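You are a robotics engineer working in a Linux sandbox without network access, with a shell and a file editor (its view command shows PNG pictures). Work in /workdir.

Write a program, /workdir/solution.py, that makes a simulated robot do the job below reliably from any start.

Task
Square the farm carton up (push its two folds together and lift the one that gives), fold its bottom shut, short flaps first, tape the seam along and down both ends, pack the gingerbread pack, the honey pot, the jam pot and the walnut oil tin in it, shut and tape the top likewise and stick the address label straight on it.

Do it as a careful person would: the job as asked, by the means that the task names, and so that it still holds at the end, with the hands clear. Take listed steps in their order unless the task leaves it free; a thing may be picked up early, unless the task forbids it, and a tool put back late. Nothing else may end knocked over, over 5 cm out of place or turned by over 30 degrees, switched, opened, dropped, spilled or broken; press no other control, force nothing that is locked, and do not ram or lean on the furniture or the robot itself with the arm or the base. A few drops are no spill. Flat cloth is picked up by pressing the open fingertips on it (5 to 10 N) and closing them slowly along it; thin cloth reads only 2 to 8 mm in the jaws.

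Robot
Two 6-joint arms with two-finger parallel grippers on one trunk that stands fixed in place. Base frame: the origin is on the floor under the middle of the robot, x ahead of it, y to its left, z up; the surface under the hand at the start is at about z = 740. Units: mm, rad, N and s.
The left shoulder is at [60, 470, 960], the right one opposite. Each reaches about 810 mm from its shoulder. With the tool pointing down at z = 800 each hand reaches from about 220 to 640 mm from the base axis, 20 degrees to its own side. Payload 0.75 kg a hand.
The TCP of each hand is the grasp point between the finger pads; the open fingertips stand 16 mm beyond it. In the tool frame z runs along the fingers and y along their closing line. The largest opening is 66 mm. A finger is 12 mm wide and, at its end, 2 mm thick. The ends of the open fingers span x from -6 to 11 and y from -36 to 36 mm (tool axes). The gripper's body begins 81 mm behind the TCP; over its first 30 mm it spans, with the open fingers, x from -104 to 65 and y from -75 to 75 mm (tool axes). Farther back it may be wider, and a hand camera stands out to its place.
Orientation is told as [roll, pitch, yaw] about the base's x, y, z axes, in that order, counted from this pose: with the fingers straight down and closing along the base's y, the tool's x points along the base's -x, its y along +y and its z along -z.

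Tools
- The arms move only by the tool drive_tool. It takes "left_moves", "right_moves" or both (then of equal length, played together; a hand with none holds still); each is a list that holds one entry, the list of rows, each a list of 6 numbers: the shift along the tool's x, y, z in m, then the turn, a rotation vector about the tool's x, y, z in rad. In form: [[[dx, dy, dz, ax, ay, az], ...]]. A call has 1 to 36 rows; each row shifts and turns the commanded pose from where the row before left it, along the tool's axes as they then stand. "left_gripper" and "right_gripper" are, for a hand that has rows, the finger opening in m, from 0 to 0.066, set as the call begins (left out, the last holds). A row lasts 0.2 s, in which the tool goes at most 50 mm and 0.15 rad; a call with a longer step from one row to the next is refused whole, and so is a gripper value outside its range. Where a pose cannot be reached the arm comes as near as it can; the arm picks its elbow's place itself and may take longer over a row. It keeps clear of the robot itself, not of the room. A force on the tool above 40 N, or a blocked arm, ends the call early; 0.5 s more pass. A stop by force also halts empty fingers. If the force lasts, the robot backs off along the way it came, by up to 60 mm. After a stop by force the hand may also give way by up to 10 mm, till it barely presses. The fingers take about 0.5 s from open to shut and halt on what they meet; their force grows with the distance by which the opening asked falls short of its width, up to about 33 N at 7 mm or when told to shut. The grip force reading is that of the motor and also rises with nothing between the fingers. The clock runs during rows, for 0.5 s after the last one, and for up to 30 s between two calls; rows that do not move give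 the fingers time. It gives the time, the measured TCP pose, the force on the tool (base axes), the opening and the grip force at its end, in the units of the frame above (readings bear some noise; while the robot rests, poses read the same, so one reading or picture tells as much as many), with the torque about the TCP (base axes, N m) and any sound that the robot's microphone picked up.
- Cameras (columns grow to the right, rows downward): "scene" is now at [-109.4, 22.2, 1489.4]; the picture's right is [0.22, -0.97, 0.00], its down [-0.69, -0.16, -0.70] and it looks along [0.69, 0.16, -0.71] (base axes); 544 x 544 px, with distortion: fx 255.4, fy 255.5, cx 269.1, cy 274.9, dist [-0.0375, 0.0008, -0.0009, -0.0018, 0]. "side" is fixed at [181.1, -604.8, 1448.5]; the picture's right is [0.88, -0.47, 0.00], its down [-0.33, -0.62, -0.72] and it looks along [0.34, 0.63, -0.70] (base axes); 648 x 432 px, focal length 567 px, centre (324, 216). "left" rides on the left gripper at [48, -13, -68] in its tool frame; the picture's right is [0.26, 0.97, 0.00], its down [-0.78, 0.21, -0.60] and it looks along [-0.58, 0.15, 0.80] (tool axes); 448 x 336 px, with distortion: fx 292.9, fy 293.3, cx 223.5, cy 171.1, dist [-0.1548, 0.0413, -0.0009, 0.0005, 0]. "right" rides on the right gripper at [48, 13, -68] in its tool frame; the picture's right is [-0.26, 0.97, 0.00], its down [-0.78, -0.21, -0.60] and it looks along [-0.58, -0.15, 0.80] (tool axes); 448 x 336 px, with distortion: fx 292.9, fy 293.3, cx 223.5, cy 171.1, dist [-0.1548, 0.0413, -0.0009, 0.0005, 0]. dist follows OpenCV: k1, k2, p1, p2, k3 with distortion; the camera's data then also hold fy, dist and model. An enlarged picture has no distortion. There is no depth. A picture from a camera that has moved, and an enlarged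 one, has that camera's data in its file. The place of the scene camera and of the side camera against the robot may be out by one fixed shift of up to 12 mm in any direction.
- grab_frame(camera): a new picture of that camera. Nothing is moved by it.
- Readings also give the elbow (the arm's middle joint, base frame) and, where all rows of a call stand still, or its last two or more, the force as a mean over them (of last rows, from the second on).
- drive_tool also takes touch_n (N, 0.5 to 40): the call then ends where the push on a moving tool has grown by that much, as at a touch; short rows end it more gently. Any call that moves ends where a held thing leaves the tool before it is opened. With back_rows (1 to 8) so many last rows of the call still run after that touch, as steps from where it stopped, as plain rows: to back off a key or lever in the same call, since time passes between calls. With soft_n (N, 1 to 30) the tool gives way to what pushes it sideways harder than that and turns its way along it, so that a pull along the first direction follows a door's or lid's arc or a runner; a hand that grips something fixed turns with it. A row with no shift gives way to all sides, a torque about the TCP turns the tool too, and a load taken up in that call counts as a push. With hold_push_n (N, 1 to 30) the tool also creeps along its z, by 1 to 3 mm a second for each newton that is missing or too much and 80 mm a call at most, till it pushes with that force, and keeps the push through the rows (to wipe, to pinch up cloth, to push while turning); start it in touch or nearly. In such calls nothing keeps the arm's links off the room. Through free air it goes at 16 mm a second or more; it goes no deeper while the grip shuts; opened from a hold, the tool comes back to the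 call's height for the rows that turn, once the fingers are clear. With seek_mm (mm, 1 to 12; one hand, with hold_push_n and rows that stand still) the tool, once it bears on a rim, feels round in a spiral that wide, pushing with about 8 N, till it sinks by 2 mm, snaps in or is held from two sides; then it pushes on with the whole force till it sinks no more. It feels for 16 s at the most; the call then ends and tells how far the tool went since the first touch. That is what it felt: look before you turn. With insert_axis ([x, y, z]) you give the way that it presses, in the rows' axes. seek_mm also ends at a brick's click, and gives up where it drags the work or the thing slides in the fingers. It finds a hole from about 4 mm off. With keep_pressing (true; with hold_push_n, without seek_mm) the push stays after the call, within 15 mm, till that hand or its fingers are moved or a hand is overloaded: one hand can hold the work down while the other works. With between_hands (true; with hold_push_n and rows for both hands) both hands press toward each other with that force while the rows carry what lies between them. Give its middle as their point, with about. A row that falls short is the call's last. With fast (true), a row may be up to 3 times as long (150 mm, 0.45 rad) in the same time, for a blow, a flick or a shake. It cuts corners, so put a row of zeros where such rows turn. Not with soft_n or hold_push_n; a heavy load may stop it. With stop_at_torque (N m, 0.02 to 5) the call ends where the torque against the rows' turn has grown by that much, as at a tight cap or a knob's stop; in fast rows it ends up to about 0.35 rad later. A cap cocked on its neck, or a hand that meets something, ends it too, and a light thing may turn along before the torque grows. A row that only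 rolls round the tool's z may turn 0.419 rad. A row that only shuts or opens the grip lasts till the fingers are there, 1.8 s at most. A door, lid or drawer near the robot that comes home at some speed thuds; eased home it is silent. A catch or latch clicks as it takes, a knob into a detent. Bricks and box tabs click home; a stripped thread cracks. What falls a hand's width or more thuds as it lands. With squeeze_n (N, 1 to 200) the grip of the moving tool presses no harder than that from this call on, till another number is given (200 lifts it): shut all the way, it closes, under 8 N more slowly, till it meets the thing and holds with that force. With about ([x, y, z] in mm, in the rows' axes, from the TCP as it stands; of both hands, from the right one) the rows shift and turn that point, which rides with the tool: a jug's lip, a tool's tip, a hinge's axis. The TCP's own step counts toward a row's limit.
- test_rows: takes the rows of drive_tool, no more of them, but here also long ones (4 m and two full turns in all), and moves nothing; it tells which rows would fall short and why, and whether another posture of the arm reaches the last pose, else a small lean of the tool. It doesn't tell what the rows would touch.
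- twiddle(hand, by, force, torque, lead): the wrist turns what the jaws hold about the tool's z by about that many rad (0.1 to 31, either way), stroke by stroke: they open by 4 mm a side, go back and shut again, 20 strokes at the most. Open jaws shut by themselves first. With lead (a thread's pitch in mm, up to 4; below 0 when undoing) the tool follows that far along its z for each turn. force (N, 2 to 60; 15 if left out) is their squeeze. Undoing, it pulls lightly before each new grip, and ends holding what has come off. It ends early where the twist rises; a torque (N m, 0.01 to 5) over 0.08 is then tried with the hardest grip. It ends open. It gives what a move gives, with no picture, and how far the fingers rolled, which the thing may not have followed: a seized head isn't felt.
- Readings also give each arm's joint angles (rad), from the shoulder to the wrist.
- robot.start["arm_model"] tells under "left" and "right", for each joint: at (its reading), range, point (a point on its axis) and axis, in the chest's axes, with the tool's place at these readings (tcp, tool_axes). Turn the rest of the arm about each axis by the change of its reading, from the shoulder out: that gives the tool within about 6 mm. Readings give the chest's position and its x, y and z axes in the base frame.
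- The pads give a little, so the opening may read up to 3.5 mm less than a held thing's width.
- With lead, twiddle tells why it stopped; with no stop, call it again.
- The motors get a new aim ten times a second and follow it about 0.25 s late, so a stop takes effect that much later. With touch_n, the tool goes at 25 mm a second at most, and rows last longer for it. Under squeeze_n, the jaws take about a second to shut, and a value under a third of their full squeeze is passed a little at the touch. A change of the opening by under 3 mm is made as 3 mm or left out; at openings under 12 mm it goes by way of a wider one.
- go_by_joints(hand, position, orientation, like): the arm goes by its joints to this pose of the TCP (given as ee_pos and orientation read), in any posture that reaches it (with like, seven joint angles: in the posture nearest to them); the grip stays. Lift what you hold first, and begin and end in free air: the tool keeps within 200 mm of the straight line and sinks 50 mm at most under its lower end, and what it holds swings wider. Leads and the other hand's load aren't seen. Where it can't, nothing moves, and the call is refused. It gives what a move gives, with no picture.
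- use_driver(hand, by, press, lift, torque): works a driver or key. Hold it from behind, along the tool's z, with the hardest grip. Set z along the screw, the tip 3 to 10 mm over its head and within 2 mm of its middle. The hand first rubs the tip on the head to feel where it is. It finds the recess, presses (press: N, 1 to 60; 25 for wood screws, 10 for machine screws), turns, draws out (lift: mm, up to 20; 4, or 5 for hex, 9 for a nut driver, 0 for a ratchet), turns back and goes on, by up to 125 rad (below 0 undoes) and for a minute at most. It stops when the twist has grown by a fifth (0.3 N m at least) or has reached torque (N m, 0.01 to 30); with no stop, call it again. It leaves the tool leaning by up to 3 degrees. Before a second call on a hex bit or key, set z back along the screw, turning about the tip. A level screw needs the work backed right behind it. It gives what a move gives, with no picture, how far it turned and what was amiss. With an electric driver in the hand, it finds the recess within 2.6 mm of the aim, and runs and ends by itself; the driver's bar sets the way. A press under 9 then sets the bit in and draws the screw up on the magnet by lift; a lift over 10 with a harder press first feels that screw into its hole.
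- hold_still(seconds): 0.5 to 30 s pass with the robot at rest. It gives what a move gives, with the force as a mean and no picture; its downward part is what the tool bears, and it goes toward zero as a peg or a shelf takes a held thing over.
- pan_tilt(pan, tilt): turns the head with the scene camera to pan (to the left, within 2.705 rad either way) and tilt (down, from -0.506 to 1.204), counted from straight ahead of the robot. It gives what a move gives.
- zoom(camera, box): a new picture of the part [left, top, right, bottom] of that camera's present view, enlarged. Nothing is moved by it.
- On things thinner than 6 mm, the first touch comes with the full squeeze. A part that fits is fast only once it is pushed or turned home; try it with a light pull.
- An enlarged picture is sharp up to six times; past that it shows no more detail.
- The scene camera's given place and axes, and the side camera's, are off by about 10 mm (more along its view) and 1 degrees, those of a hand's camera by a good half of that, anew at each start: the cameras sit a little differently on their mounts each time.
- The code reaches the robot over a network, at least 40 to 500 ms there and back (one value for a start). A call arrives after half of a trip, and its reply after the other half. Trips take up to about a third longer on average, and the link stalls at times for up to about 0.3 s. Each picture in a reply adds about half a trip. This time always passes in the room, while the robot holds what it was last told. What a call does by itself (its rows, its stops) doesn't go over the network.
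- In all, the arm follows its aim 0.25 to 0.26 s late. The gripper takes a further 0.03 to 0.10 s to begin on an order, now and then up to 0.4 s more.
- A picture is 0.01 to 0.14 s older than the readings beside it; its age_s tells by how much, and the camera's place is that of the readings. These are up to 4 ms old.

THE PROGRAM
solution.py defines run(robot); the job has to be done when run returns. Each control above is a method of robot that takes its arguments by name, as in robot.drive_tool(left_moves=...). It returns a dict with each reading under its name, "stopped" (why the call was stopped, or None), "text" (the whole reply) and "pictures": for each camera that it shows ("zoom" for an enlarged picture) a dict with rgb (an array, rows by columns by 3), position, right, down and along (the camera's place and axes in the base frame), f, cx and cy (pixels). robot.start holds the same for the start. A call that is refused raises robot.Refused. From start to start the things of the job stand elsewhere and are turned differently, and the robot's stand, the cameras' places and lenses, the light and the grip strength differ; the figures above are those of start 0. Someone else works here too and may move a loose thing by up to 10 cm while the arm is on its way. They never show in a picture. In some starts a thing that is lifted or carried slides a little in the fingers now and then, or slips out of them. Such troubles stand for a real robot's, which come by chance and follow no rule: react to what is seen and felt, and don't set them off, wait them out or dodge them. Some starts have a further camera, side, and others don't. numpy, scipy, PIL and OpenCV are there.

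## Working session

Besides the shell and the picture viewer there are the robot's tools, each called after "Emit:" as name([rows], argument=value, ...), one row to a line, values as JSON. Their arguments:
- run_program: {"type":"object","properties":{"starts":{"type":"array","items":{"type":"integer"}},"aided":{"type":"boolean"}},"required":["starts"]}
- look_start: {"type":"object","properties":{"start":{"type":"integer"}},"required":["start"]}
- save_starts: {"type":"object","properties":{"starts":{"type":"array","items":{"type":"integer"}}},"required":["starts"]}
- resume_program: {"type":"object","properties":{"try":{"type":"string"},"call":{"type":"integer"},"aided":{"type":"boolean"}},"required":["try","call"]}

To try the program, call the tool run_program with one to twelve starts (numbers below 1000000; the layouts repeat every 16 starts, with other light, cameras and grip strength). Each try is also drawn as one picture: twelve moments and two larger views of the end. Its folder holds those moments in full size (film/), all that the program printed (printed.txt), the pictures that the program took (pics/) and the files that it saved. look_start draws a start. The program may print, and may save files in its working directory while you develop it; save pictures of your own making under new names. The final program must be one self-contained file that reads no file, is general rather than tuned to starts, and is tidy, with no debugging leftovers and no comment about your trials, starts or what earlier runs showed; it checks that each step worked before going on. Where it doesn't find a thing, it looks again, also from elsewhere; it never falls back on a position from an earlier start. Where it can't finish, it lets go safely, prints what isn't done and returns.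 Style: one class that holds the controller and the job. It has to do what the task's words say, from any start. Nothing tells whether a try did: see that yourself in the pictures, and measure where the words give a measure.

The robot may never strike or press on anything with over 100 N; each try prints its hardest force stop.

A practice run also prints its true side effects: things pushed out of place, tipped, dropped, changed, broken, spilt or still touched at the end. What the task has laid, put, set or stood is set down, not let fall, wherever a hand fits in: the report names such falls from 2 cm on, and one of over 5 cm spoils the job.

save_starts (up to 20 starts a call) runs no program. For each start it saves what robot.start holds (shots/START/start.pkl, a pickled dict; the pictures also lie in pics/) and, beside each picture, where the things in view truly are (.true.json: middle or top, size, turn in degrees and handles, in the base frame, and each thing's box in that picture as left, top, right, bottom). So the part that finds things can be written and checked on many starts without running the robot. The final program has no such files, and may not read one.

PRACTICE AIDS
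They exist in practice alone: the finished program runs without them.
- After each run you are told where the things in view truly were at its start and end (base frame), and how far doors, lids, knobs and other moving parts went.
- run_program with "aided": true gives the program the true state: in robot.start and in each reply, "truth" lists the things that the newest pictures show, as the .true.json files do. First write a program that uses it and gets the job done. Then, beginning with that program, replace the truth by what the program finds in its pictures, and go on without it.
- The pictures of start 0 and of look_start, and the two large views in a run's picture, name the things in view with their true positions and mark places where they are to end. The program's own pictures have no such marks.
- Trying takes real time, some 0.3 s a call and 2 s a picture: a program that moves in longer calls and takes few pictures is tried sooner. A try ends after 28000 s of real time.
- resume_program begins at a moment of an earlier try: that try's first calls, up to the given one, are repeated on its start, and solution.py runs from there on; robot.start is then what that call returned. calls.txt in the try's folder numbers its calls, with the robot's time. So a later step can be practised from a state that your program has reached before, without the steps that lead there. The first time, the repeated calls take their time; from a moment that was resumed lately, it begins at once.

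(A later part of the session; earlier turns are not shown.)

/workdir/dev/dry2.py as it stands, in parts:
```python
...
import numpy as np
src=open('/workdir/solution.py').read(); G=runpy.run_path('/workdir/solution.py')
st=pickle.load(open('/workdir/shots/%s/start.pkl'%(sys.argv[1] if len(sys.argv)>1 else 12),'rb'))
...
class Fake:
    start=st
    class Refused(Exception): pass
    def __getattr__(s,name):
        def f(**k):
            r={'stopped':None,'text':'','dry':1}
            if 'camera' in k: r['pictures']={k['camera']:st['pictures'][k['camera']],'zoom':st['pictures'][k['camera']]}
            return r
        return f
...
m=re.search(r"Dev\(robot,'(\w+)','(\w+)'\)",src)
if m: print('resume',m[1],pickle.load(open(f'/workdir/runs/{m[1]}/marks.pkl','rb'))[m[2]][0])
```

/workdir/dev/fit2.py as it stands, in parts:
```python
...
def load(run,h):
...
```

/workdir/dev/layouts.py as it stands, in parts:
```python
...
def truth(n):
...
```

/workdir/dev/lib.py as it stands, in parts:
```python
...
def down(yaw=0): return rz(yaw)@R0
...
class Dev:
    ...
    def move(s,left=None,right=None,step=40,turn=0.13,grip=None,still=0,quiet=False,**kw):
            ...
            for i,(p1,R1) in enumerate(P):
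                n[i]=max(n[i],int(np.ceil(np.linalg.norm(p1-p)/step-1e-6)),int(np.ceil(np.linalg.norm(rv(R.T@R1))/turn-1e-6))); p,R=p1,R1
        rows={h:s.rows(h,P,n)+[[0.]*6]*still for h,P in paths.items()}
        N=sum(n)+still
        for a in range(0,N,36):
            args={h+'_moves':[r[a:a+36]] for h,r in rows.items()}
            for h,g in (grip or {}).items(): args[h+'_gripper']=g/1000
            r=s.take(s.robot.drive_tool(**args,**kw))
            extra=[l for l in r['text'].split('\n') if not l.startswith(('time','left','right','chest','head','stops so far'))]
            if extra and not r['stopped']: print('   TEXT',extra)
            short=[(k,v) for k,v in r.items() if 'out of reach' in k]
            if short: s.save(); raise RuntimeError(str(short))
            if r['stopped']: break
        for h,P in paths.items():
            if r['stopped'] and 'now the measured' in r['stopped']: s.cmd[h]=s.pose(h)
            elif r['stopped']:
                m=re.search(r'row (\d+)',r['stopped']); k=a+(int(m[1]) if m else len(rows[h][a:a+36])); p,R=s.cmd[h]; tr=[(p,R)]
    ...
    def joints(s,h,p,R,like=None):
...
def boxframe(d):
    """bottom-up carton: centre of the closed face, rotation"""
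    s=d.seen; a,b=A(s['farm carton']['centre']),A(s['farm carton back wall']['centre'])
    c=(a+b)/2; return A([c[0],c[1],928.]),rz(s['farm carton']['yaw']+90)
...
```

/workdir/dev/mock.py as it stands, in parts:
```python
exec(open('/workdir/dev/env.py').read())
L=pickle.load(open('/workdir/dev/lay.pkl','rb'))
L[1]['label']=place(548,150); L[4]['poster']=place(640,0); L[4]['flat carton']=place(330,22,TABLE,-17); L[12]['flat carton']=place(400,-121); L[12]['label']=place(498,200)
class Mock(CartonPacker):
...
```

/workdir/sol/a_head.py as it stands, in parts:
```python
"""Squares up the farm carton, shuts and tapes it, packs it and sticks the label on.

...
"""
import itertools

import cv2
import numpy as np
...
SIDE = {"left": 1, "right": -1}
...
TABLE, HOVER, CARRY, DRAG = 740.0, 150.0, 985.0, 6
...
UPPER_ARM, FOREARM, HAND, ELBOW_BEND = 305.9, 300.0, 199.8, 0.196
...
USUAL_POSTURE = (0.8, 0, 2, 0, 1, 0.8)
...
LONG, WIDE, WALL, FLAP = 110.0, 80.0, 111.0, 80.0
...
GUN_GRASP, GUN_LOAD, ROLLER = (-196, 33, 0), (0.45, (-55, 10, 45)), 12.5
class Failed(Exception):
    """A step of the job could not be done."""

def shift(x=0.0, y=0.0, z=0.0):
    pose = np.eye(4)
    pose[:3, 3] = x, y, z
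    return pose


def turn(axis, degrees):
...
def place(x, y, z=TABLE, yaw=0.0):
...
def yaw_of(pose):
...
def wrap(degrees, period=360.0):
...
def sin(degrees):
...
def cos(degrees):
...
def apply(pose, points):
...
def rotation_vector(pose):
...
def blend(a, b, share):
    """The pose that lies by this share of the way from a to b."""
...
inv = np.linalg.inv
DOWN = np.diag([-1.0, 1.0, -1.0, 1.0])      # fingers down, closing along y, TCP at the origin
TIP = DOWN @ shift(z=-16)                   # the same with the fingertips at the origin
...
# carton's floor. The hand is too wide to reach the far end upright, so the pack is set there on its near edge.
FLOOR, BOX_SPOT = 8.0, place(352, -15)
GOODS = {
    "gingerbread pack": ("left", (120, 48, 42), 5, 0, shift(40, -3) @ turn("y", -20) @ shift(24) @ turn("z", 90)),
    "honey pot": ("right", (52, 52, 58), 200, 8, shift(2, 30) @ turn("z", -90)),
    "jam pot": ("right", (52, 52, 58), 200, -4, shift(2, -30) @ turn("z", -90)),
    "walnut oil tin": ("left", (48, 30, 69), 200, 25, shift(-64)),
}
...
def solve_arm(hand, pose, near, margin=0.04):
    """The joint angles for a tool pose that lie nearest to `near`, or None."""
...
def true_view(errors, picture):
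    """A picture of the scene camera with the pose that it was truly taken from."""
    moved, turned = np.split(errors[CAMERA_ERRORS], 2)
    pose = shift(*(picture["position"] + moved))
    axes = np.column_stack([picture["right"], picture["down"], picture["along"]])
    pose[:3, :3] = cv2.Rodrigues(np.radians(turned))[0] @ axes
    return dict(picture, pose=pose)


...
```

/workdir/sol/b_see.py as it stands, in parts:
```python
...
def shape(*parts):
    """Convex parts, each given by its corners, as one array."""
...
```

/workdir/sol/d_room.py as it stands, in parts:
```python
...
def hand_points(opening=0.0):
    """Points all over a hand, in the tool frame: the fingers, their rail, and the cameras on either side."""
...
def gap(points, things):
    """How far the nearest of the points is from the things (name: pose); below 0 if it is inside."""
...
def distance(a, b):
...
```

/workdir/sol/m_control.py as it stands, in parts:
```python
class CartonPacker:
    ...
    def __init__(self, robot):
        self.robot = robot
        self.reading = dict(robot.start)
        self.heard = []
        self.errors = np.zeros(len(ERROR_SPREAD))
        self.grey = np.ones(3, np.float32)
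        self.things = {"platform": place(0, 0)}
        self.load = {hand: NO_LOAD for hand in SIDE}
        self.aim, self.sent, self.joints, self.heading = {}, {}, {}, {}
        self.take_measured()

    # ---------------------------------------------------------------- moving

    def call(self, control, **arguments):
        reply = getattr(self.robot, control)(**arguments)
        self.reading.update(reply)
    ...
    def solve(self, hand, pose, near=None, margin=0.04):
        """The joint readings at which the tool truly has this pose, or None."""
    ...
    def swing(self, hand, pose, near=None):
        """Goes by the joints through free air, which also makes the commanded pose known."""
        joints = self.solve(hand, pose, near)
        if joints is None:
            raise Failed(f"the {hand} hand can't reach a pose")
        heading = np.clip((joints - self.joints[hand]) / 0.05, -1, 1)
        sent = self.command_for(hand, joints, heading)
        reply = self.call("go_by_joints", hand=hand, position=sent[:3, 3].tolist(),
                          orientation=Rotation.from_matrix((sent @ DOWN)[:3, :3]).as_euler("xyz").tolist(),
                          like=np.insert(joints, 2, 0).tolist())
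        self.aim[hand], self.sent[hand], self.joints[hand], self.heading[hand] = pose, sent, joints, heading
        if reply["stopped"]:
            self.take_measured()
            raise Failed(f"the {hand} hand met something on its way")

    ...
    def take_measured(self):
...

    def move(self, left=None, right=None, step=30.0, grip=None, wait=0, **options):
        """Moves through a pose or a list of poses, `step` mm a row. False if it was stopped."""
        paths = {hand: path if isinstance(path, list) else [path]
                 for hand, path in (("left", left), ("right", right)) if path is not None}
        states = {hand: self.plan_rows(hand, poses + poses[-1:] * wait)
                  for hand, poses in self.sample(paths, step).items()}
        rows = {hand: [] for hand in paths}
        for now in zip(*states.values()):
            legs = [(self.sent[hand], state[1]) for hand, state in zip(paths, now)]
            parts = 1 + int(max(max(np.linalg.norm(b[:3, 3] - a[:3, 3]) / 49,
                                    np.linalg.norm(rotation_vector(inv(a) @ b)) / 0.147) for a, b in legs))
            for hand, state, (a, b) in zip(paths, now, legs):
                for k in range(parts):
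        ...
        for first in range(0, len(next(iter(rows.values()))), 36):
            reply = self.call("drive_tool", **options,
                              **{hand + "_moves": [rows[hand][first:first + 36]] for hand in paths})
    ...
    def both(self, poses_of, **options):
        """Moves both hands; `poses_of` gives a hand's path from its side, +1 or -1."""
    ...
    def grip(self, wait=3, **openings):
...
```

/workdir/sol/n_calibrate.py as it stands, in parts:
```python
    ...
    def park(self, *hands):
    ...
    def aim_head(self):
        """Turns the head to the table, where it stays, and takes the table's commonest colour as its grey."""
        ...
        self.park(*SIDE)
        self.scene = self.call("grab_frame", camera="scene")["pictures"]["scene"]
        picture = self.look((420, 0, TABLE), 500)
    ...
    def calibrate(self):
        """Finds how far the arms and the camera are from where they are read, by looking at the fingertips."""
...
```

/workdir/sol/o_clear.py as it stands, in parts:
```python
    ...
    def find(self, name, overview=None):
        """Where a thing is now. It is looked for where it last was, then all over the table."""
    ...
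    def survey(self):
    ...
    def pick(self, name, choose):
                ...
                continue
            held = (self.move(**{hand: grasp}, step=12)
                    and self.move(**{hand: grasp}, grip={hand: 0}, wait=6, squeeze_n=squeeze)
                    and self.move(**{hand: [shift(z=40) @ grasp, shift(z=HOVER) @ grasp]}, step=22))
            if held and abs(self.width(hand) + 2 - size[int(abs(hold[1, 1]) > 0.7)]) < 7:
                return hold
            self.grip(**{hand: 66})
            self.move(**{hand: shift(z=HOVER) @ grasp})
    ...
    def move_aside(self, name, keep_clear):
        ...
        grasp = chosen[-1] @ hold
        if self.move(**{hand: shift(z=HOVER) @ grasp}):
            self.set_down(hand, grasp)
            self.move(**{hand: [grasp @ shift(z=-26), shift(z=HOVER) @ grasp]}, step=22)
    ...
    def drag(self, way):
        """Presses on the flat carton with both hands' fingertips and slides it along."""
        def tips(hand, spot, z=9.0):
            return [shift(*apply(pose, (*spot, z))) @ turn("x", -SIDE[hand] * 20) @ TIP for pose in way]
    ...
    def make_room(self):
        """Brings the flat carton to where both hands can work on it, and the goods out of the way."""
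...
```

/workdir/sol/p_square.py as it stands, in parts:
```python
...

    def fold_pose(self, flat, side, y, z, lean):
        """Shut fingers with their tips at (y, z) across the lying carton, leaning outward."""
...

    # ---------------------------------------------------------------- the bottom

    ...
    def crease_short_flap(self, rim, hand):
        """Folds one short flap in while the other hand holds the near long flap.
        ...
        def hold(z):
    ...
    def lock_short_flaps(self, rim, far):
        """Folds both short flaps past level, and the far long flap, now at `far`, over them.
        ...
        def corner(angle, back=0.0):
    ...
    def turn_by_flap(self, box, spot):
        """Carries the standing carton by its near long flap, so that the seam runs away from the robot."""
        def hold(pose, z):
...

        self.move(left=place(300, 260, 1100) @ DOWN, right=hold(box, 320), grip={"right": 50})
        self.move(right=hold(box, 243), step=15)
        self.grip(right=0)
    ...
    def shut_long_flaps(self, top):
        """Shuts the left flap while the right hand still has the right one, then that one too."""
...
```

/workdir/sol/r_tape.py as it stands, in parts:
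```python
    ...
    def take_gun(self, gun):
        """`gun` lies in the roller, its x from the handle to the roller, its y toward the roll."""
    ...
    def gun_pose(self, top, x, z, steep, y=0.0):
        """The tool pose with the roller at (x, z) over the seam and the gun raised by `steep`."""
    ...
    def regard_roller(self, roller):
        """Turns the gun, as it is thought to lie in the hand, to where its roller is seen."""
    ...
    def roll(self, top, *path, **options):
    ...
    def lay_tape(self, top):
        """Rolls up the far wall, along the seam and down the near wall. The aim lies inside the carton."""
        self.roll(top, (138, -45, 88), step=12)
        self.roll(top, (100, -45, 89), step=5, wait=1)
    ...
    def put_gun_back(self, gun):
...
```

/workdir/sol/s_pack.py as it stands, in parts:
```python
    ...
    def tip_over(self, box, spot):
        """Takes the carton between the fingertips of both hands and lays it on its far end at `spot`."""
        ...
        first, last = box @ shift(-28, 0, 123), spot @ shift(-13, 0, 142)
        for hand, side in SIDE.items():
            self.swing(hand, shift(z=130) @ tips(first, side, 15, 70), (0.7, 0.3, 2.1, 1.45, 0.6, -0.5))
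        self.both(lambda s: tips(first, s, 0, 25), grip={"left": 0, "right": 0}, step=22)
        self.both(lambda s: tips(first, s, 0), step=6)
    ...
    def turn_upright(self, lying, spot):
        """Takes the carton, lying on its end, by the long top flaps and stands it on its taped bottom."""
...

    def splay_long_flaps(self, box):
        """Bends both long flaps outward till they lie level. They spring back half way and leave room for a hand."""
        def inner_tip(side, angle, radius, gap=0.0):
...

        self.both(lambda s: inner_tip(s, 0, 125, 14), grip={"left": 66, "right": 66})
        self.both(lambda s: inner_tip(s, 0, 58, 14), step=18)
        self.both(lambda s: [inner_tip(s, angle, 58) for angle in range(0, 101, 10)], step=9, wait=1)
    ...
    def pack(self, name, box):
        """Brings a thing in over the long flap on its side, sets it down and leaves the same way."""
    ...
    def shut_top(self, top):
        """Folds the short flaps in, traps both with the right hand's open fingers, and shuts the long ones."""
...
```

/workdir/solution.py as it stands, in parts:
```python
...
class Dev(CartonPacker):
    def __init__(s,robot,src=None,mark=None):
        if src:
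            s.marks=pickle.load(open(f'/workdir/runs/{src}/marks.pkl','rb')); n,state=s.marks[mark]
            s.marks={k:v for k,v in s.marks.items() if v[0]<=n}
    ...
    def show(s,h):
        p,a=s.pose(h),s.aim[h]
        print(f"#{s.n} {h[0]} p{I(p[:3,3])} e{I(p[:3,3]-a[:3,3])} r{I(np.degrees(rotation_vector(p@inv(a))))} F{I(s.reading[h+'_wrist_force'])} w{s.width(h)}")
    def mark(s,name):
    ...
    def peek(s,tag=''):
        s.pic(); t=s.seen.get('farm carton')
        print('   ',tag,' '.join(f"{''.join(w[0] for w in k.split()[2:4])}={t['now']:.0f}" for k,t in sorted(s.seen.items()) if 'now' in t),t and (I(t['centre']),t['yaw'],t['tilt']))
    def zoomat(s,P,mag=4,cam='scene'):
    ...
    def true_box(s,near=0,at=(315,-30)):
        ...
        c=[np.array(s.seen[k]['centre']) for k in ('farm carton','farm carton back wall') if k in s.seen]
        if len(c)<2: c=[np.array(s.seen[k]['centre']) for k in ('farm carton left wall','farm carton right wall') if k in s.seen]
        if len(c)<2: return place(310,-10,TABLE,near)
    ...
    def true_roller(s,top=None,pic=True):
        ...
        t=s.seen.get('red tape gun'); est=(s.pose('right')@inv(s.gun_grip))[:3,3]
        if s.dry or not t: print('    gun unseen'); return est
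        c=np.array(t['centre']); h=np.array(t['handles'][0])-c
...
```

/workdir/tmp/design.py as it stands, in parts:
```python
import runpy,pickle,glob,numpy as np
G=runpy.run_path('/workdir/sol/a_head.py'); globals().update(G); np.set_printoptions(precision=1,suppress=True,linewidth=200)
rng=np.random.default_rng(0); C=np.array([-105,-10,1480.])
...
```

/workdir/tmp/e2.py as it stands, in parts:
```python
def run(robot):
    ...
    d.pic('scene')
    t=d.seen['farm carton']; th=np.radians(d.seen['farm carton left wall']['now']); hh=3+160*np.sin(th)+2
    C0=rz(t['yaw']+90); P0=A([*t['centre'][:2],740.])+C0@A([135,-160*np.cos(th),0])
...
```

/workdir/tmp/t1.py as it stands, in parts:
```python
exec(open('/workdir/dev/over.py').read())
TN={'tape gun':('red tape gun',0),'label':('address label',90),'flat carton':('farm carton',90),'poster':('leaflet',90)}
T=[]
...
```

```bash
cd /workdir && python3 - <<'E'
s=open('sol/p_square.py').read()
a=s.index('    def fold_pose'); b=s.index('    # ---------------------------------------------------------------- the bottom')
s=s[:a]+'''    def fold_pose(self, front, side, y, z, lean):
        """Shut fingers with their tips at (y, z) across the lying carton, leaning outward."""
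        return front @ shift(0, y, z) @ turn("x", -side * lean) @ TIP

    def pry_open(self, front):
        """Pushes the two folds together and lifts the right one a little."""
        def left(y, z):
            return self.fold_pose(front, 1, y, z, 35)

        def right(y, z):
            return self.fold_pose(front, -1, y, z, 30)

        self.swing("left", left(122, 130), USUAL_POSTURE)
        self.swing("right", right(-288, 130), USUAL_POSTURE)
        self.move(left(122, 22), right(-288, 22), grip={"left": 0, "right": 0}, step=25)
        self.move(left(122, -4), right(-284, 6.5), step=6, wait=1)
        self.move(right=right(-262, 6.5), step=5)
        self.move(right=right(-238, 6.5), step=3, wait=2)
        self.move(right=[right(-236, 21), right(-232, 41)], step=4, wait=2)

    def overfold(self, front):
        """Raises the right fold till the carton is square, then folds it past square and back."""
        def right(angle, inward):
            radius = 2 * WIDE - inward
            return self.fold_pose(front, -1, -LONG - radius * cos(angle), 3 + radius * sin(angle), 25)

        def left(angle):
            return self.fold_pose(front, 1, 221 * cos(angle) - LONG, 6 + 221 * sin(angle), min(60, 35 + 0.8 * angle))

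        self.move(right=[right(*at) for at in ((22, 15), (32, 10), (45, 6), (55, 4), (65, 2), (75, 0), (84, 0))], step=8)
        self.move(left=[left(angle) for angle in range(4, 48, 6)], step=7, wait=1)
        self.move(left=[left(angle) for angle in range(40, 9, -6)], step=7)
        self.move(left=shift(y=2, z=-38) @ self.aim["left"], right=shift(y=22) @ self.aim["right"], step=5)
        self.move(right=[shift(y=-4, z=8) @ self.aim["right"], shift(y=-30, z=60) @ self.aim["right"]], step=5)
        self.move(left=[shift(y=10, z=12) @ self.aim["left"], shift(y=20, z=70) @ self.aim["left"],
                        shift(y=70, z=200) @ self.aim["left"]], step=20)

    def stand_up(self, before, middle, half, corner, spot, height, pitch=52.0):
        """Pinches the two upright flaps of the lying carton, `half` from `middle`, and stands it at `spot`.

        The hands come in by way of `before`. The far lower edge lies `corner` behind and below the pinch.
        """
        def pinch(pose, side, back=0.0):
            return pose @ shift(y=side * half) @ turn("y", -pitch) @ DOWN @ shift(z=-back)

        for hand, side in SIDE.items():
            self.swing(hand, shift(z=110) @ pinch(before, side, 70), (0.9, -0.5, 2.3, 0, 0.6, 0.9))
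        self.both(lambda s: pinch(before, s, 70), grip={"left": 66, "right": 66}, step=25)
        self.both(lambda s: pinch(middle, s), step=14)
        self.grip(left=0, right=0)
        way = []
        for angle in range(0, 91, 10):
            pose = blend(middle, spot, min(1, angle / 70))
            pose[2, 3] = TABLE + corner[0] * sin(angle) + corner[1] * cos(angle) + (20 if angle < 80 else 10)
            way.append(pose @ turn("y", angle))
        self.both(lambda s: [pinch(pose, s) for pose in way], step=14)
        self.both(lambda s: pinch(spot @ shift(z=corner[0] - 3) @ turn("y", 90), s), step=6)
        self.grip(left=50, right=50)
        self.both(lambda s: spot @ shift(5, s * half, height + 44) @ turn("y", 10) @ DOWN, step=15)

    def stand_bottom_up(self, front, angle):
        """Stands the squared tube, whose side walls lean at `angle`, on its top flaps; gives its place.

        The nearer it lies to the platform, the higher and steeper the hands take it.
        """
        near = np.clip((400 - front[0, 3]) / 35, 0, 1)
        out, up, spot = 113 - 16 * near, 90 + 25 * near, place(345 - 28 * near, -20)
        middle = front @ shift(-out, -up * cos(angle), 3 + up * sin(angle))
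        before = middle @ shift(y=-(125 - up) * cos(angle))
        self.stand_up(before, middle, LONG, (136 + out, up + 2), spot @ shift(up - WIDE), 2 * FLAP + WALL, 52 - 5 * near)
        return spot @ turn("z", -90)

    def square_up(self):
        flat, along = self.make_room()
        self.pry_open(flat @ shift(along, 81))
        self.overfold(flat @ shift(along, 81))
        return self.stand_bottom_up(*self.see_tube(flat @ shift(y=81)))

'''+s[b:]
s=s.replace('''        self.move(left=place(300, 260, 1100) @ DOWN, right=hold(box, 320), grip={"right": 50})
''','''        self.move(right=hold(box, 320), grip={"right": 50})
''')
s+='''
    def shut_bottom(self, box):
        """Shuts the bottom of the standing tube; the left hand then keeps it shut. Gives the place of that face."""
        def rim():
            return self.see_box("legs", box) @ turn("z", 90) @ shift(z=188)

        for hand in ("right", "left"):
            self.park(*SIDE)
            seen = rim()
            for each, side in SIDE.items():
                self.swing(each, place(300, side * 200, 1100) @ DOWN, USUAL_POSTURE)
            self.crease_short_flap(seen, hand)
        self.lock_short_flaps(rim(), 0)
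        self.swing("left", place(300, 260, 1100) @ DOWN)
        self.turn_by_flap(self.see_box("legs", box), TAPE_SPOT @ turn("z", 4))
        self.shut_long_flaps(self.see_box("legs", TAPE_SPOT) @ shift(z=192))
        return self.see_box("legs", TAPE_SPOT) @ shift(z=192)
'''
open('sol/p_square.py','w').write(s)

s=open('sol/r_tape.py').read()
s+='''
    def tape(self, top):
        """Tapes the seam of the face `top`, which the left hand keeps shut."""
        gun = self.find("tape gun") @ shift(141, -50, 29)
        self.take_gun(gun)
        rise = 932 - top[2, 3]
        self.roll(top, (160, 40 + 0.6 * rise, 45, -260), (150, 25 + 0.3 * rise, 70, -120), (140, 20, 80), step=25, wait=1)
        self.regard_roller(self.see_roller())
        self.lay_tape(top)
        self.put_gun_back(gun)
        self.move(left=[shift(z=40) @ self.aim["left"], shift(y=200, z=100) @ self.aim["left"]])
        self.park(*SIDE)
'''
open('sol/r_tape.py','w').write(s)

s=open('sol/s_pack.py').read()
a=s.index('        for hand, side in SIDE.items():\n            self.swing(hand, shift(z=100) @ self.flap_pinch'); b=s.index('    def splay_long')
s=s[:a]+'        self.stand_up(middle, middle, WIDE + 2, (169, 116), spot, WALL + FLAP)\n\n'+s[b:]
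s=s.replace('''        self.both(lambda s: inner_tip(s, 0, 125, 14), grip={"left": 66, "right": 66})
        self.both(lambda s: inner_tip(s, 0, 58, 14), step=18)''','''        for hand, side in SIDE.items():
            self.swing(hand, inner_tip(side, 0, 125, 14), USUAL_POSTURE)
        self.both(lambda s: inner_tip(s, 0, 58, 14), grip={"left": 66, "right": 66}, step=18)''')
open('sol/s_pack.py','w').write(s)

s=open('sol/a_head.py').read()
s=s.replace('FLOOR, BOX_SPOT = 8.0, place(352, -15)','FLOOR, TAPE_SPOT, BOX_SPOT = 8.0, place(340, -45), place(352, -15)')
open('sol/a_head.py','w').write(s)

s=open('sol/m_control.py').read()
s=s.replace('''                self.take_measured()
                return False
        return True
''','''                self.take_measured()
                if may_stop:
                    return False
                raise Stopped(reply["stopped"] or "a pose was out of reach")
        return True
''').replace("grip=None, wait=0, **options):","grip=None, wait=0, may_stop=False, **options):")
s=s.replace('raise Failed(f"the {hand} hand met something on its way")','raise Stopped(f"the {hand} hand met something on its way")')
open('sol/m_control.py','w').write(s)
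s=open('sol/a_head.py').read()
s=s.replace('''def shift(x''','''class Stopped(Failed):
    """A move ended early, by force or because a held thing slipped."""


def shift(x''',1)
open('sol/a_head.py','w').write(s)
s=open('sol/o_clear.py').read()
s=s.replace('''            held = (self.move(**{hand: grasp}, step=12)
                    and self.move(**{hand: grasp}, grip={hand: 0}, wait=6, squeeze_n=squeeze)
                    and self.move(**{hand: [shift(z=40) @ grasp, shift(z=HOVER) @ grasp]}, step=22))
            if held and abs(self.width(hand) + 2 - size[int(abs(hold[1, 1]) > 0.7)]) < 7:
                return hold
''','''            with suppress(Stopped):
                self.move(**{hand: grasp}, step=12)
                self.move(**{hand: grasp}, grip={hand: 0}, wait=6, squeeze_n=squeeze)
                if abs(self.width(hand) + 2 - size[int(abs(hold[1, 1]) > 0.7)]) < 7:
                    self.move(**{hand: [shift(z=45) @ grasp, shift(z=HOVER) @ grasp]}, step=22)
                    return hold
''').replace("        if self.move(**{hand: shift(z=HOVER) @ grasp}):\n","        with suppress(Stopped):\n            self.move(**{hand: shift(z=HOVER) @ grasp})\n")
s=s.replace("def tips(hand, spot, z=9.0)","def tips(hand, spot, z=11.0)")
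open('sol/o_clear.py','w').write(s)
s=open('sol/a_head.py').read()
s=s.replace('import itertools\n','import itertools\nfrom contextlib import suppress\n')
open('sol/a_head.py','w').write(s)
E
cat > sol/t_label.py <<'E'

    # ---------------------------------------------------------------- the label

    def label_tips(self, frame, x, z, tilt=30.0):
        """The left hand, nearly level and closing up and down, with its fingertips at (x, z)."""
        return frame @ shift(x, 0, z) @ turn("y", tilt - 90) @ turn("z", 90) @ TIP

    def take_label(self):
        """Pinches the end of the label that stands out over the feeder and peels it off."""
        edge = self.find("label") @ shift(-50, 0, 75)
        self.swing("left", self.label_tips(edge, -40, 90), USUAL_POSTURE)
        self.move(left=self.label_tips(edge, -25, 0), grip={"left": 24})
        self.move(left=self.label_tips(edge, 11, 0), step=8, wait=1)
        self.grip(left=0)
        self.move(left=[self.label_tips(edge, 10, 6), self.label_tips(edge, -20, 25)], step=6)
        self.move(left=self.label_tips(edge, -60, 80), step=12)

    def lay_label(self, spot):
        """Touches the label's free end down first, lays it along and presses it on with the right hand."""
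        def dab(x, y, z):
            return spot @ shift(x, y, z) @ turn("x", 25) @ turn("z", -90) @ TIP

        self.move(left=[shift(z=70) @ self.aim["left"], self.label_tips(spot, -14, 110)])
        self.move(left=self.label_tips(spot, -14, 56), step=8)
        self.move(left=[self.label_tips(spot, *at) for at in ((-23, 40), (-28, 24), (-30, 8, 28))], step=5, wait=1)
        self.swing("right", dab(30, -6, 90), USUAL_POSTURE)
        self.move(right=dab(30, 0, 15), grip={"right": 0})
        self.move(right=dab(30, 0, -7), step=5, wait=1)
        self.grip(left=16)
        self.move(left=self.label_tips(spot, -66, 12, 28), step=6)
        self.move(left=[self.label_tips(spot, -100, 80, 28), shift(y=200) @ self.label_tips(spot, -60, 160, 50)])
        self.move(right=dab(30, 0, 14), step=12)
        for x, y in ((0, 0), (-38, 0), (-38, 21), (0, 21), (38, 21), (38, -21), (0, -21), (-38, -21)):
            self.move(right=[dab(x, y, 14), dab(x, y, 5), dab(x, y, -6)], step=9, wait=1)
            self.move(right=dab(x, y, 14), step=12)
        self.move(right=dab(0, -80, 120))
        self.park(*SIDE)
E
cat > sol/y_job.py <<'E'

    # ---------------------------------------------------------------- the job

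    def turn_over(self):
        self.tip_over(self.see_box("legs", TAPE_SPOT), place(400, -30))
        self.park(*SIDE)
        self.turn_upright(self.see_box("lying", place(400, -30)), BOX_SPOT)
        self.park(*SIDE)

    def pack_all(self):
        self.splay_long_flaps(self.see_box("upright", BOX_SPOT))
        for name in GOODS:
            self.park(*SIDE)
            self.pack(name, self.see_box("upright", BOX_SPOT))
        self.park(*SIDE)

    def stick_label(self):
        spot = self.see_box("upright", BOX_SPOT) @ shift(0, 36, 114.5)
        self.take_label()
        self.lay_label(spot)
E
cat > dev/harness.py <<'E'


# ===== dev harness =====
import pickle, sys, traceback
np.set_printoptions(precision=2,suppress=True,linewidth=200)
def I(v): return '('+','.join(str(int(round(x))) for x in np.ravel(v))+')'
def P(p): return I([*p[:2,3],yaw_of(p)])
class Dev(CartonPacker):
    use_truth=True; verbose=1
    def __init__(s,robot,src=None,mark=None):
        s.dry=robot.__class__.__name__=='Fake'
        if src:
            s.marks=pickle.load(open(f'/workdir/runs/{src}/marks.pkl','rb')); n,state=s.marks[mark]
            s.marks={k:v for k,v in s.marks.items() if v[0]<=n}; dry=s.dry
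            s.__dict__.update(pickle.loads(state)); s.robot=robot; s.dry=dry; pickle.dump(s.marks,open('marks.pkl','wb'))
        else:
            s.n=0; s.seen={}; s.truth={}; s.marks={}; s.off=np.zeros(2)
            super().__init__(robot); s.note(robot.start)
        s.snaps=0; s.w={'left':66,'right':66}
        if s.dry and not src: s.things=pickle.load(open('/workdir/dev/lay.pkl','rb'))[robot.number%16]; s.things['flat carton']=place(400,-100)
    def note(s,r):
        t=r.get('truth')
        if t:
            t=t['things'] if isinstance(t,dict) and 'things' in t else t
            if isinstance(t,dict): t=[x for v in t.values() for x in (v['things'] if isinstance(v,dict) else v)]
            s.seen={x['name']:x for x in t}; s.truth.update(s.seen)
    def call(s,control,**k):
        n=len(s.heard); r=super().call(control,**k); s.n+=1; s.note(r)
        who='/'.join(f.name for f in traceback.extract_stack()[:-1] if f.name not in('move','both','grip','roll','swing','call','<lambda>','<module>') and 'solution' in f.filename)[-40:]
        if r.get('stopped'): print(f'  #{s.n} {who} STOPPED',r['stopped'][8:90])
        for key in r:
            if control=='drive_tool' and not key.startswith(('left','right','stops so','chest','head','time','stopped','text','pictures','truth','dry','heard')): print(f'  #{s.n}',key[:40],str(r[key])[:110])
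        if len(s.heard)>n: print(f'  #{s.n}',*[h[7:] for h in s.heard[n:]])
        return r
    def move(s,left=None,right=None,**k):
        show=k.pop('show',False); ok=super().move(left,right,**k)
        for h,x in (('left',left),('right',right)):
            if x is not None and (show or s.verbose>1): s.show(h)
        return ok
    def show(s,h):
        p,a=s.pose(h),s.aim[h]
        print(f"#{s.n} {h[0]} p{I(p[:3,3])} e{I(p[:3,3]-a[:3,3])} r{I(np.degrees(rotation_vector(p@inv(a))))} F{I(s.reading[h+'_wrist_force'])} w{s.width(h)}")
    def mark(s,name):
        st={k:v for k,v in s.__dict__.items() if k not in('robot','marks') and not callable(v)}; st['reading']={k:v for k,v in s.reading.items() if k!='pictures'}
        s.marks[name]=(s.n,pickle.dumps(st)); pickle.dump(s.marks,open('marks.pkl','wb'))
        print(f"== {name} {s.n}")
    # dry-run stand-ins
    def measured_joints(s,h): return s.joints[h] if s.dry and h in s.joints else super().measured_joints(h)
    def width(s,h): return s.w[h] if s.dry else super().width(h)
    def pick(s,name,choose):
        s.w[GOODS[name][0]]=GOODS[name][1][1]; return super().pick(name,choose)
    def look(s,c,r):
        if s.dry: return {'pose':shift(-109,0,1490)@turn('z',-90)@turn('x',-141),'f':340.,'cx':272.,'cy':272.,'rgb':np.ones((544,544,3),np.float32)}
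        return super().look(c,r)
    def look_closely(s,name,pose): return (s.things[name],1) if s.dry else super().look_closely(name,pose)
    def drag(s,way):
        super().drag(way)
        if s.dry: s.things['flat carton']=way[-1]
    def begin(s):
        if s.dry: return s.park(*SIDE)
        s.aim_head(); s.calibrate(); s.survey(); s.pic()
        k=[k for k in GOODS if k in s.truth]
        if k: s.off=np.median([s.things[n][:2,3]-s.truth[n]['centre'][:2] for n in k],0)
        s.mark('cal')
    def pic(s,cam='scene'): return s.call('grab_frame',camera=cam)['pictures'][cam]
    def state(s):
        return ' '.join(f"{''.join(w[0] for w in k.split()[2:4])}={t['now']:.0f}" for k,t in sorted(s.seen.items()) if 'now' in t)
    def peek(s,tag=''):
        s.pic(); t=s.seen.get('farm carton'); print('   ',tag,s.state(),t and (I(t['centre']),t['yaw'],t['tilt']))
    def zoomat(s,P,mag=4,cam='scene'):
        pic=s.pic(cam); H,W=pic['rgb'].shape[:2]; d=np.array(P)-pic['position']; z=d@pic['along']
        w,h=W/mag/2,H/mag/2; u=np.clip(pic['cx']+pic['f']*(d@pic['right'])/z,w,W-w); v=np.clip(pic['cy']+pic['f']*(d@pic['down'])/z,h,H-h)
        return s.call('zoom',camera=cam,box=[int(u-w),int(v-h),int(u+w),int(v+h)])['pictures']['zoom']
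    def snap(s,tag,centre,radius,extra=None):
        s.pic(); seen=dict(s.seen); p=s.look(centre,radius); s.seen={**seen,**s.seen}
        pickle.dump((tag,dict(p,rgb=p['rgb'].astype(np.float16)),s.seen,s.off,extra,{h:(s.pose(h),s.width(h)) for h in SIDE},s.things),open(f'snap_{s.n:03d}_{tag}.pkl','wb'))
        return p
    def centre(s,k): return np.array(s.seen[k]['centre'],float)+(*s.off,0)
    def see_tube(s,guess):
        if s.dry: return guess,72
        s.snap('tube',apply(guess,(0,-30,80)),270,guess)
        w=[v['now'] if 'back' not in k else 180-v['now'] for k,v in s.seen.items() if k.endswith('wall') and 'now' in v]
        if 'farm carton' not in s.seen: print('front unseen',s.state()); return guess,(w[0] if w else 72)
        pose=place(*s.centre('farm carton')[:2],TABLE,s.seen['farm carton']['yaw']+90); print('  tube',P(guess),P(pose),w[:1]); return pose,w[0]
    def see_box(s,posture,guess):
        if s.dry: return guess
        s.snap(posture,apply(guess,(0,0,120)),230,guess)
        for pair in (('farm carton','farm carton back wall'),('farm carton left wall','farm carton right wall')):
            if all(k in s.seen for k in pair):
                a,b=(s.centre(k) for k in pair); c=(a+b)/2
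                yaw=s.seen['farm carton']['yaw'] if 'farm carton' in s.seen and posture!='lying' else np.degrees(np.arctan2(*(b-a)[1::-1]))+90*(pair[0]=='farm carton')
                pose=place(*c[:2],TABLE,yaw_of(guess)+wrap(yaw-yaw_of(guess),180)); break
        else:
            pose=guess; print('  (unseen)')
            if 'farm carton' in s.seen and posture!='lying':
                c=s.centre('farm carton'); pose=place(*c[:2],TABLE,yaw_of(guess)+wrap(s.seen['farm carton']['yaw']-yaw_of(guess),180))
                pose=min((pose@shift(y=y) for y in (-82,82)),key=lambda p:distance(p,guess))
        print('  ',s.n,posture,P(pose),s.state()); return pose
    def see_roller(s,top=None):
        est=(s.pose('right')@inv(s.gun_grip))[:3,3]
        if s.dry: return est
        s.snap('roller',apply(s.pose('right')@inv(s.gun_grip),(-90,20,0)),170,s.gun_grip); t=s.seen.get('red tape gun')
        if not t: print('    gun unseen'); return est
        c=s.centre('red tape gun'); h=np.array(t['handles'][0])-t['centre']
        al=np.degrees(np.arctan2(h[2],-h[0])+np.arctan2(17,93))
        p=apply(shift(*c)@turn('y',al),(141,0,-50)); p[1]=c[1]-h[1]*141/93
        print('    roller',I(p if top is None else apply(inv(top),p)),'-est',I(p-est),'al',round(al),'side',h[1]); return p
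    def trace(s,fn,*a,after=None,**k):
        mv=s.move; v=s.verbose; s.verbose=2
        def move(*a,**k):
            r=mv(*a,**k); (after or (lambda k:s.peek()))(k); return r
        s.move=move
        try: return fn(*a,**k)
        finally: del s.move; s.verbose=v
    def goods(s,box=None):
        s.pic(); box=np.eye(4) if box is None else box
        print('    ',*[f"{k[:3]}{I(apply(inv(box),s.centre(k)))}y{t['yaw']:.0f}t{t['tilt']}" for k,t in s.seen.items() if k in GOODS])
    def steps(s,first=None,last=None):
        def square(): s.box=s.square_up()
        def bottom(): s.top=s.shut_bottom(s.box)
        def top():
            s.shut_top(s.see_box('upright',BOX_SPOT)@shift(z=113)); s.top=s.see_box('upright',BOX_SPOT)@shift(z=113)
        def label(): s.stick_label(); s.see_box('upright',BOX_SPOT)
        S=dict(cal=s.begin,standing=square,shut=bottom,taped=lambda:s.tape(s.top),over=s.turn_over,packed=s.pack_all,topshut=top,taped2=lambda:s.tape(s.top),label=label)
        K=list(S)
        for k in K[K.index(first)+1 if first else 0:K.index(last)+1 if last else None]:
            try: S[k]()
            except Failed as e:
                if s.dry: raise
                print('FAILED',k,e,[f.name for f in traceback.extract_tb(e.__traceback__)][1:]); [s.show(h) for h in SIDE]; s.peek(); s.look((350,-20,850),260)
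                if 'side' in s.robot.start.get('pictures',{}): s.pic('side')
                return
            if k!='cal': s.mark(k)
E
sed -i "s/^    start=st$/    start=st; number=int(sys.argv[1])/" dev/dry2.py
dev/b 12 <<'E'
def run(robot):
    Dev(robot).steps()
E
for n in 0 6 9 14; do python3 dev/dry2.py $n; done
```

```text
DRY FAIL Failed("the left hand can't reach [355.  90. 999.]") ['run:Dev(robot).steps()', 'steps:try: S[k]()', 'square:def square(): s.box=s.square_up()']
DRY FAIL Failed("the left hand can't reach [355.  90. 999.]") ['run:Dev(robot).steps()', 'steps:try: S[k]()', 'square:def square(): s.box=s.square_up()']
DRY FAIL Failed("the left hand can't reach [353.  90. 988.]") ['run:Dev(robot).steps()', 'steps:try: S[k]()', 'square:def square(): s.box=s.square_up()']
DRY FAIL Failed("the left hand can't reach [355.  90. 999.]") ['run:Dev(robot).steps()', 'steps:try: S[k]()', 'square:def square(): s.box=s.square_up()']
DRY FAIL Failed("the left hand can't reach [355.  90. 999.]") ['run:Dev(robot).steps()', 'steps:try: S[k]()', 'square:def square(): s.box=s.square_up()']
```

```bash
cd /workdir && cat > tmp/t5.py <<'E'
exec(open('/workdir/dev/mock.py').read())
m=Mock(6)
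for out,up,pitch in ((113,90,52),(105,90,52),(97,90,52),(97,80,52),(97,100,52),(97,115,47),(97,115,52),(90,110,52),(90,115,50)):
    def ext(x):
        P=place(x+up-80,0,TABLE+136+out+10)@turn('y',90)@shift(y=110)@turn('y',-pitch)@DOWN
        return np.linalg.norm(apply(P,(0,0,-HAND))-(60,470,960))
    xm=max(x for x in range(250,400) if ext(x)<590)
    def low(xc):
        P=place(xc-out,0,743+up*sin(70))@turn('y',-pitch)@DOWN
        return gap(apply(P,hand_points(66)),{'platform':place(0,0)})
    print(out,up,pitch,'max spot x',xm,'min xc',min(x for x in range(330,430) if low(x)>4))
E
python3 tmp/t5.py
```

```text
113 90 52 max spot x 351 min xc 411
105 90 52 max spot x 354 min xc 403
97 90 52 max spot x 358 min xc 395
97 80 52 max spot x 368 min xc 395
97 100 52 max spot x 348 min xc 383
97 115 47 max spot x 324 min xc 330
97 115 52 max spot x 333 min xc 330
90 110 52 max spot x 341 min xc 364
90 115 50 max spot x 332 min xc 330
```

```bash
cd /workdir && python3 - <<'E'
s=open('sol/p_square.py').read()
a=s.index('    def stand_bottom_up'); b=s.index('    def square_up')
s=s[:a]+'''    def stand_bottom_up(self, front, angle):
        """Stands the squared tube, whose side walls lean at `angle`, on its top flaps; gives its place."""
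        up, spot = 92 / sin(angle), place(324, 0)
        middle = front @ shift(-119, -up * cos(angle), 95)
        self.stand_up(middle @ shift(y=-(125 - up) * cos(angle)), middle, LONG, (255, up + 2), spot @ shift(up - WIDE),
                      2 * FLAP + WALL, 44)
        return spot @ turn("z", -90)

'''+s[b:]
open('sol/p_square.py','w').write(s)
E
dev/b 12 -r; cat > tmp/t5.py <<'E'
import runpy,pickle,numpy as np,os
G=runpy.run_path('/workdir/solution.py'); globals().update(G); os.chdir('/workdir/tmp')
st=pickle.load(open('/workdir/shots/12/start.pkl','rb'))
class Fake:
    start=st; number=12
    def __getattr__(s,n): return lambda **k:{'stopped':None,'text':''}
def ok(f):
    d=Dev(Fake()); d.park(*SIDE)
    try: f(d); return '#'
    except Failed as e: return '.'
def bottom(d,p):
    G['Dev'].shut_bottom.__globals__['TAPE_SPOT']=p; d.tape(d.shut_bottom(place(324,0,TABLE,-90)))
T={'bottom':bottom,'tip':lambda d,p:d.tip_over(p,place(400,-30)),'upright':lambda d,p:d.turn_upright(place(400,-30),p),
'pack':lambda d,p:(d.splay_long_flaps(p),[d.pack(n,p) for n in GOODS]),'top':lambda d,p:(d.shut_top(p@shift(z=113)),d.tape(p@shift(z=113))),'label':lambda d,p:(d.take_label(),d.lay_label(p@shift(0,36,114)))}
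print('y=-90,-65,-40,-15,10; x=320..400')
for k,f in T.items(): print(k.ljust(8),*[''.join(ok(lambda d:f(d,place(x,y))) for x in range(320,401,10)) for y in (-90,-65,-40,-15,10)],flush=True)
E
python3 tmp/t5.py
```

```text
DRY FAIL Failed("the left hand can't reach [ 341.  110. 1005.]") ['run:Dev(robot).steps()', 'steps:try: S[k]()', 'square:def square(): s.box=s.square_up()']
y=-90,-65,-40,-15,10; x=320..400
bottom   ####..... #######.. ######... ####..... ##.......
tip      ######### ######### ######### ######### #########
upright  ......... ......... ###...... ######... ######...Traceback (most recent call last):
  File "/workdir/tmp/t5.py", line 16, in <module>
    for k,f in T.items(): print(k.ljust(8),*[''.join(ok(lambda d:f(d,place(x,y))) for x in range(320,401,10)) for y in (-90,-65,-40,-15,10)],flush=True)
                                             ~~~~~~~^^^^^^^^^^^^^^^^^^^^^^^^^^^^^^^^^^^^^^^^^^^^^^^^^^^^^^^^^
  File "/workdir/tmp/t5.py", line 16, in <genexpr>
    for k,f in T.items(): print(k.ljust(8),*[''.join(ok(lambda d:f(d,place(x,y))) for x in range(320,401,10)) for y in (-90,-65,-40,-15,10)],flush=True)
                                                     ~~^^^^^^^^^^^^^^^^^^^^^^^^^^
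  File "/workdir/tmp/t5.py", line 9, in ok
    try: f(d); return '#'
         ~^^^
  File "/workdir/tmp/t5.py", line 16, in <lambda>
    for k,f in T.items(): print(k.ljust(8),*[''.join(ok(lambda d:f(d,place(x,y))) for x in range(320,401,10)) for y in (-90,-65,-40,-15,10)],flush=True)
                                                                 ~^^^^^^^^^^^^^^
  File "/workdir/tmp/t5.py", line 14, in <lambda>
    'pack':lambda d,p:(d.splay_long_flaps(p),[d.pack(n,p) for n in GOODS]),'top':lambda d,p:(d.shut_top(p@shift(z=113)),d.tape(p@shift(z=113))),'label':lambda d,p:(d.take_label(),d.lay_label(p@shift(0,36,114)))}
                                              ~~~~~~^^^^^
  File "/workdir/solution.py", line 1213, in pack
    self.pick(name, lambda pose: self.packing_holds(name, pose, box)[0])
    ~~~~~~~~~^^^^^^^^^^^^^^^^^^^^^^^^^^^^^^^^^^^^^^^^^^^^^^^^^^^^^^^^^^^
  File "/workdir/solution.py", line 1363, in pick
    s.w[GOODS[name][0]]=GOODS[name][1][1]; return super().pick(name,choose)
                                                  ~~~~~~~~~~~~^^^^^^^^^^^^^
  File "/workdir/solution.py", line 747, in pick
    hold = choose(pose)
  File "/workdir/solution.py", line 1213, in <lambda>
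    self.pick(name, lambda pose: self.packing_holds(name, pose, box)[0])
                                 ~~~~~~~~~~~~~~~~~~~~~~~~~~~~~~~~~~~^^^
IndexError: list index out of range
```

```bash
cd /workdir && cat > tmp/t6.py <<'E'
exec(open('/workdir/dev/mock.py').read())
m=Mock(6)
for pitch in (44,46,48,50,52):
  for rot in (90,84):
    r=''
    for x in range(300,371,10):
        P=place(x+18,0,TABLE+255+(10 if rot==90 else 14))@turn('y',rot)@shift(y=110)@turn('y',-pitch)@DOWN
        q=solve_arm('left',P,np.array(USUAL_POSTURE),0.0); r+=' ----' if q is None else f' {2.199-q[4]:.2f}'
    print(pitch,rot,r)
E
python3 tmp/t6.py; sed -i 's/except Failed as e: return/except (Failed,IndexError) as e: return/' tmp/t5.py; sed -i "s/for k,f in T.items(): print/for k,f in list(T.items())[3:]: print/" tmp/t5.py; python3 tmp/t5.py
```

```text
44 90  0.08 0.05 0.01 ---- ---- ---- ---- ----
44 84  0.14 0.11 0.08 0.04 ---- ---- ---- ----
46 90  0.10 0.07 0.04 ---- ---- ---- ---- ----
46 84  0.17 0.14 0.11 0.07 0.02 ---- ---- ----
48 90  0.13 0.10 0.06 0.02 ---- ---- ---- ----
48 84  0.20 0.17 0.13 0.10 0.06 0.00 ---- ----
50 90  0.15 0.12 0.09 0.05 0.01 ---- ---- ----
50 84  0.22 0.19 0.16 0.13 0.09 0.04 ---- ----
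52 90  0.18 0.15 0.12 0.08 0.04 ---- ---- ----
52 84  0.25 0.22 0.19 0.16 0.12 0.08 0.02 ----
y=-90,-65,-40,-15,10; x=320..400
pack     ......... ......... ......... #####.... ########.
top      ######### ######### ######### ########. ######...
label    ######### ######### ######### ######### #########
```

```bash
cd /workdir && python3 - <<'E'
s=open('sol/p_square.py').read()
s=s.replace('''        for angle in range(0, 91, 10):
            pose = blend(middle, spot, min(1, angle / 70))
            pose[2, 3] = TABLE + corner[0] * sin(angle) + corner[1] * cos(angle) + (20 if angle < 80 else 10)
            way.append(pose @ turn("y", angle))
        self.both(lambda s: [pinch(pose, s) for pose in way], step=14)
        self.both(lambda s: pinch(spot @ shift(z=corner[0] - 3) @ turn("y", 90), s), step=6)
''','''        for angle in np.linspace(0, pitch + 34, 9):
            pose = blend(middle, spot @ shift(-12), min(1, angle / 65))
            pose[2, 3] = TABLE + corner[0] * sin(angle) + corner[1] * cos(angle) + 20 - angle / 7
            way.append(pose @ turn("y", angle))
        self.both(lambda s: [pinch(pose, s) for pose in way], step=14)
        self.both(lambda s: pinch(spot @ shift(z=corner[0] - 3) @ turn("y", pitch + 34), s), step=5)
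''').replace('''        The hands come in by way of `before`. The far lower edge lies `corner` behind and below the pinch.
''','''        The hands come in by way of `before`. The far lower edge lies `corner` behind and below the pinch.
        The wrists can't turn the whole way; the table rights the carton in the fingers as it is set down.
''').replace('place(324, 0)','place(326, 0)')
open('sol/p_square.py','w').write(s)
s=open('sol/a_head.py').read()
s=s.replace('place(340, -45), place(352, -15)','place(352, -52), place(350, -2)')
open('sol/a_head.py','w').write(s)
s=open('sol/r_tape.py').read()
s=s.replace('(138, -45, 88)','(132, -45, 88)').replace('(140, 20, 80)','(135, 20, 80)')
open('sol/r_tape.py','w').write(s)
E
dev/b 12 -r; for n in 0 6 9 14; do python3 dev/dry2.py $n; done
```

```text
dry ok
DRY FAIL Failed("the right hand can't reach [ 402. -457.  814.]") ['run:Dev(robot).steps()', 'steps:try: S[k]()', '<lambda>:S=dict(cal=s.begin,standing=square,shut=bottom,taped=lambda:s.tape(s.t']
DRY FAIL Failed("the right hand can't reach [ 346. -409.  826.]") ['run:Dev(robot).steps()', 'steps:try: S[k]()', '<lambda>:S=dict(cal=s.begin,standing=square,shut=bottom,taped=lambda:s.tape(s.t']
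DRY FAIL Failed("the right hand can't reach [ 409. -497.  764.]") ['run:Dev(robot).steps()', 'steps:try: S[k]()', '<lambda>:S=dict(cal=s.begin,standing=square,shut=bottom,taped=lambda:s.tape(s.t']
dry ok
```

```bash
cd /workdir && cat > tmp/t6.py <<'E'
exec(open('/workdir/dev/mock.py').read())
m=Mock(6); m.gun_grip=shift(*GUN_GRASP)@turn('y',-41)@DOWN
for z in (932,853):
    top=place(352,-52 if z>900 else -2,z); rise=932-z
    for at in ((160,40+.6*rise,45,-260),(150,25+.3*rise,70,-120),(135,20,80),(132,-45,88),(-15,1,80),(-5,42,68)):
        p=m.gun_pose(top,*at); print(z,at,I(p[:3,3]),m.solve('right',p,np.array(USUAL_POSTURE)))
for n in (0,3,6,9,11,12,14):
    g=L[n]['tape gun']@shift(141,-50,26)@shift(*GUN_GRASP)
    print(n,I(g[:3,3]),*[f"| {pt}: "+' '.join(I(10*m.solve('right',shift(z=z)@g@turn('y',-pt)@DOWN,np.array((0,0,2,0,0,0)))[3:5]) for z in (0,60,200))+f" g{gap(apply(g@turn('y',-pt)@DOWN,hand_points(56)),{'platform':place(0,0)}):.0f}" for pt in (30,15,0)])
E
python3 tmp/t6.py
```

```text
932 (160, 40.0, 45, -260) (397,-312,1134) [ 0.03 -0.37  2.06  1.07  1.    0.83]
932 (150, 25.0, 70, -120) (466,-172,1152) [0.39 0.11 1.39 0.75 1.11 1.64]
932 (135, 20, 80) (485,-52,1151) [0.59 0.5  0.79 0.64 1.26 2.07]
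932 (132, -45, 88) (510,-52,1084) [0.54 0.62 0.8  0.73 1.26 2.03]
932 (-15, 1, 80) (335,-52,1132) [0.81 0.03 1.53 0.59 0.9  2.1 ]
932 (-5, 42, 68) (304,-52,1168) [ 0.94 -0.09  1.58  0.35  0.8   2.2 ]
853 (160, 87.4, 45, -260) (397,-262,1102) [ 0.23 -0.33  2.13  1.11  0.78  0.81]
853 (150, 48.7, 70, -120) (466,-122,1097) [0.5  0.18 1.47 0.77 0.92 1.61]
853 (135, 20, 80) (485,-2,1072) [0.67 0.58 0.92 0.65 1.04 2.  ]
853 (132, -45, 88) (510,-2,1005) [0.62 0.74 0.84 0.75 1.09 1.97]
853 (-15, 1, 80) (335,-2,1053) [0.9  0.18 1.6  0.66 0.67 2.01]
853 (-5, 42, 68) (304,-2,1089) [1.02 0.05 1.67 0.37 0.54 2.19]
0 (402,-457,766) | 30: (-1,-2) (7,0) (0,6) g117 | 15: (1,2) (0,4) (0,9) g133 | 0: (0,6) (0,8) (0,12) g154
3 (293,-515,766) | 30: (-3,-5) (-14,-1) (2,8) g10 | 15: (12,1) (2,4) (1,10) g25 | 0: (0,4) (0,7) (0,12) g47
6 (346,-409,766) | 30: (1,-3) (10,0) (-1,7) g60 | 15: (-1,1) (0,4) (0,10) g76 | 0: (0,5) (0,7) (0,12) g97
9 (409,-497,766) | 30: (3,-2) (-9,1) (-1,6) g124 | 15: (-1,2) (-1,4) (0,9) g139 | 0: (0,6) (0,8) (0,13) g160
11 (287,-491,766) | 30: (1,-5) (8,-1) (-1,8) g3 | 15: (14,0) (-1,3) (0,10) g17 | 0: (0,4) (0,7) (0,12) g38
12 (369,-540,766) | 30: (-8,-3) (13,2) (3,7) g84 | 15: (5,2) (2,4) (1,10) g100 | 0: (0,6) (0,8) (0,12) g121
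14 (472,-617,766) | 30: (14,2) (7,3) (3,7) g188 | 15: (2,4) (1,6) (1,10) g204 | 0: (0,8) (0,10) (0,14) g225
```

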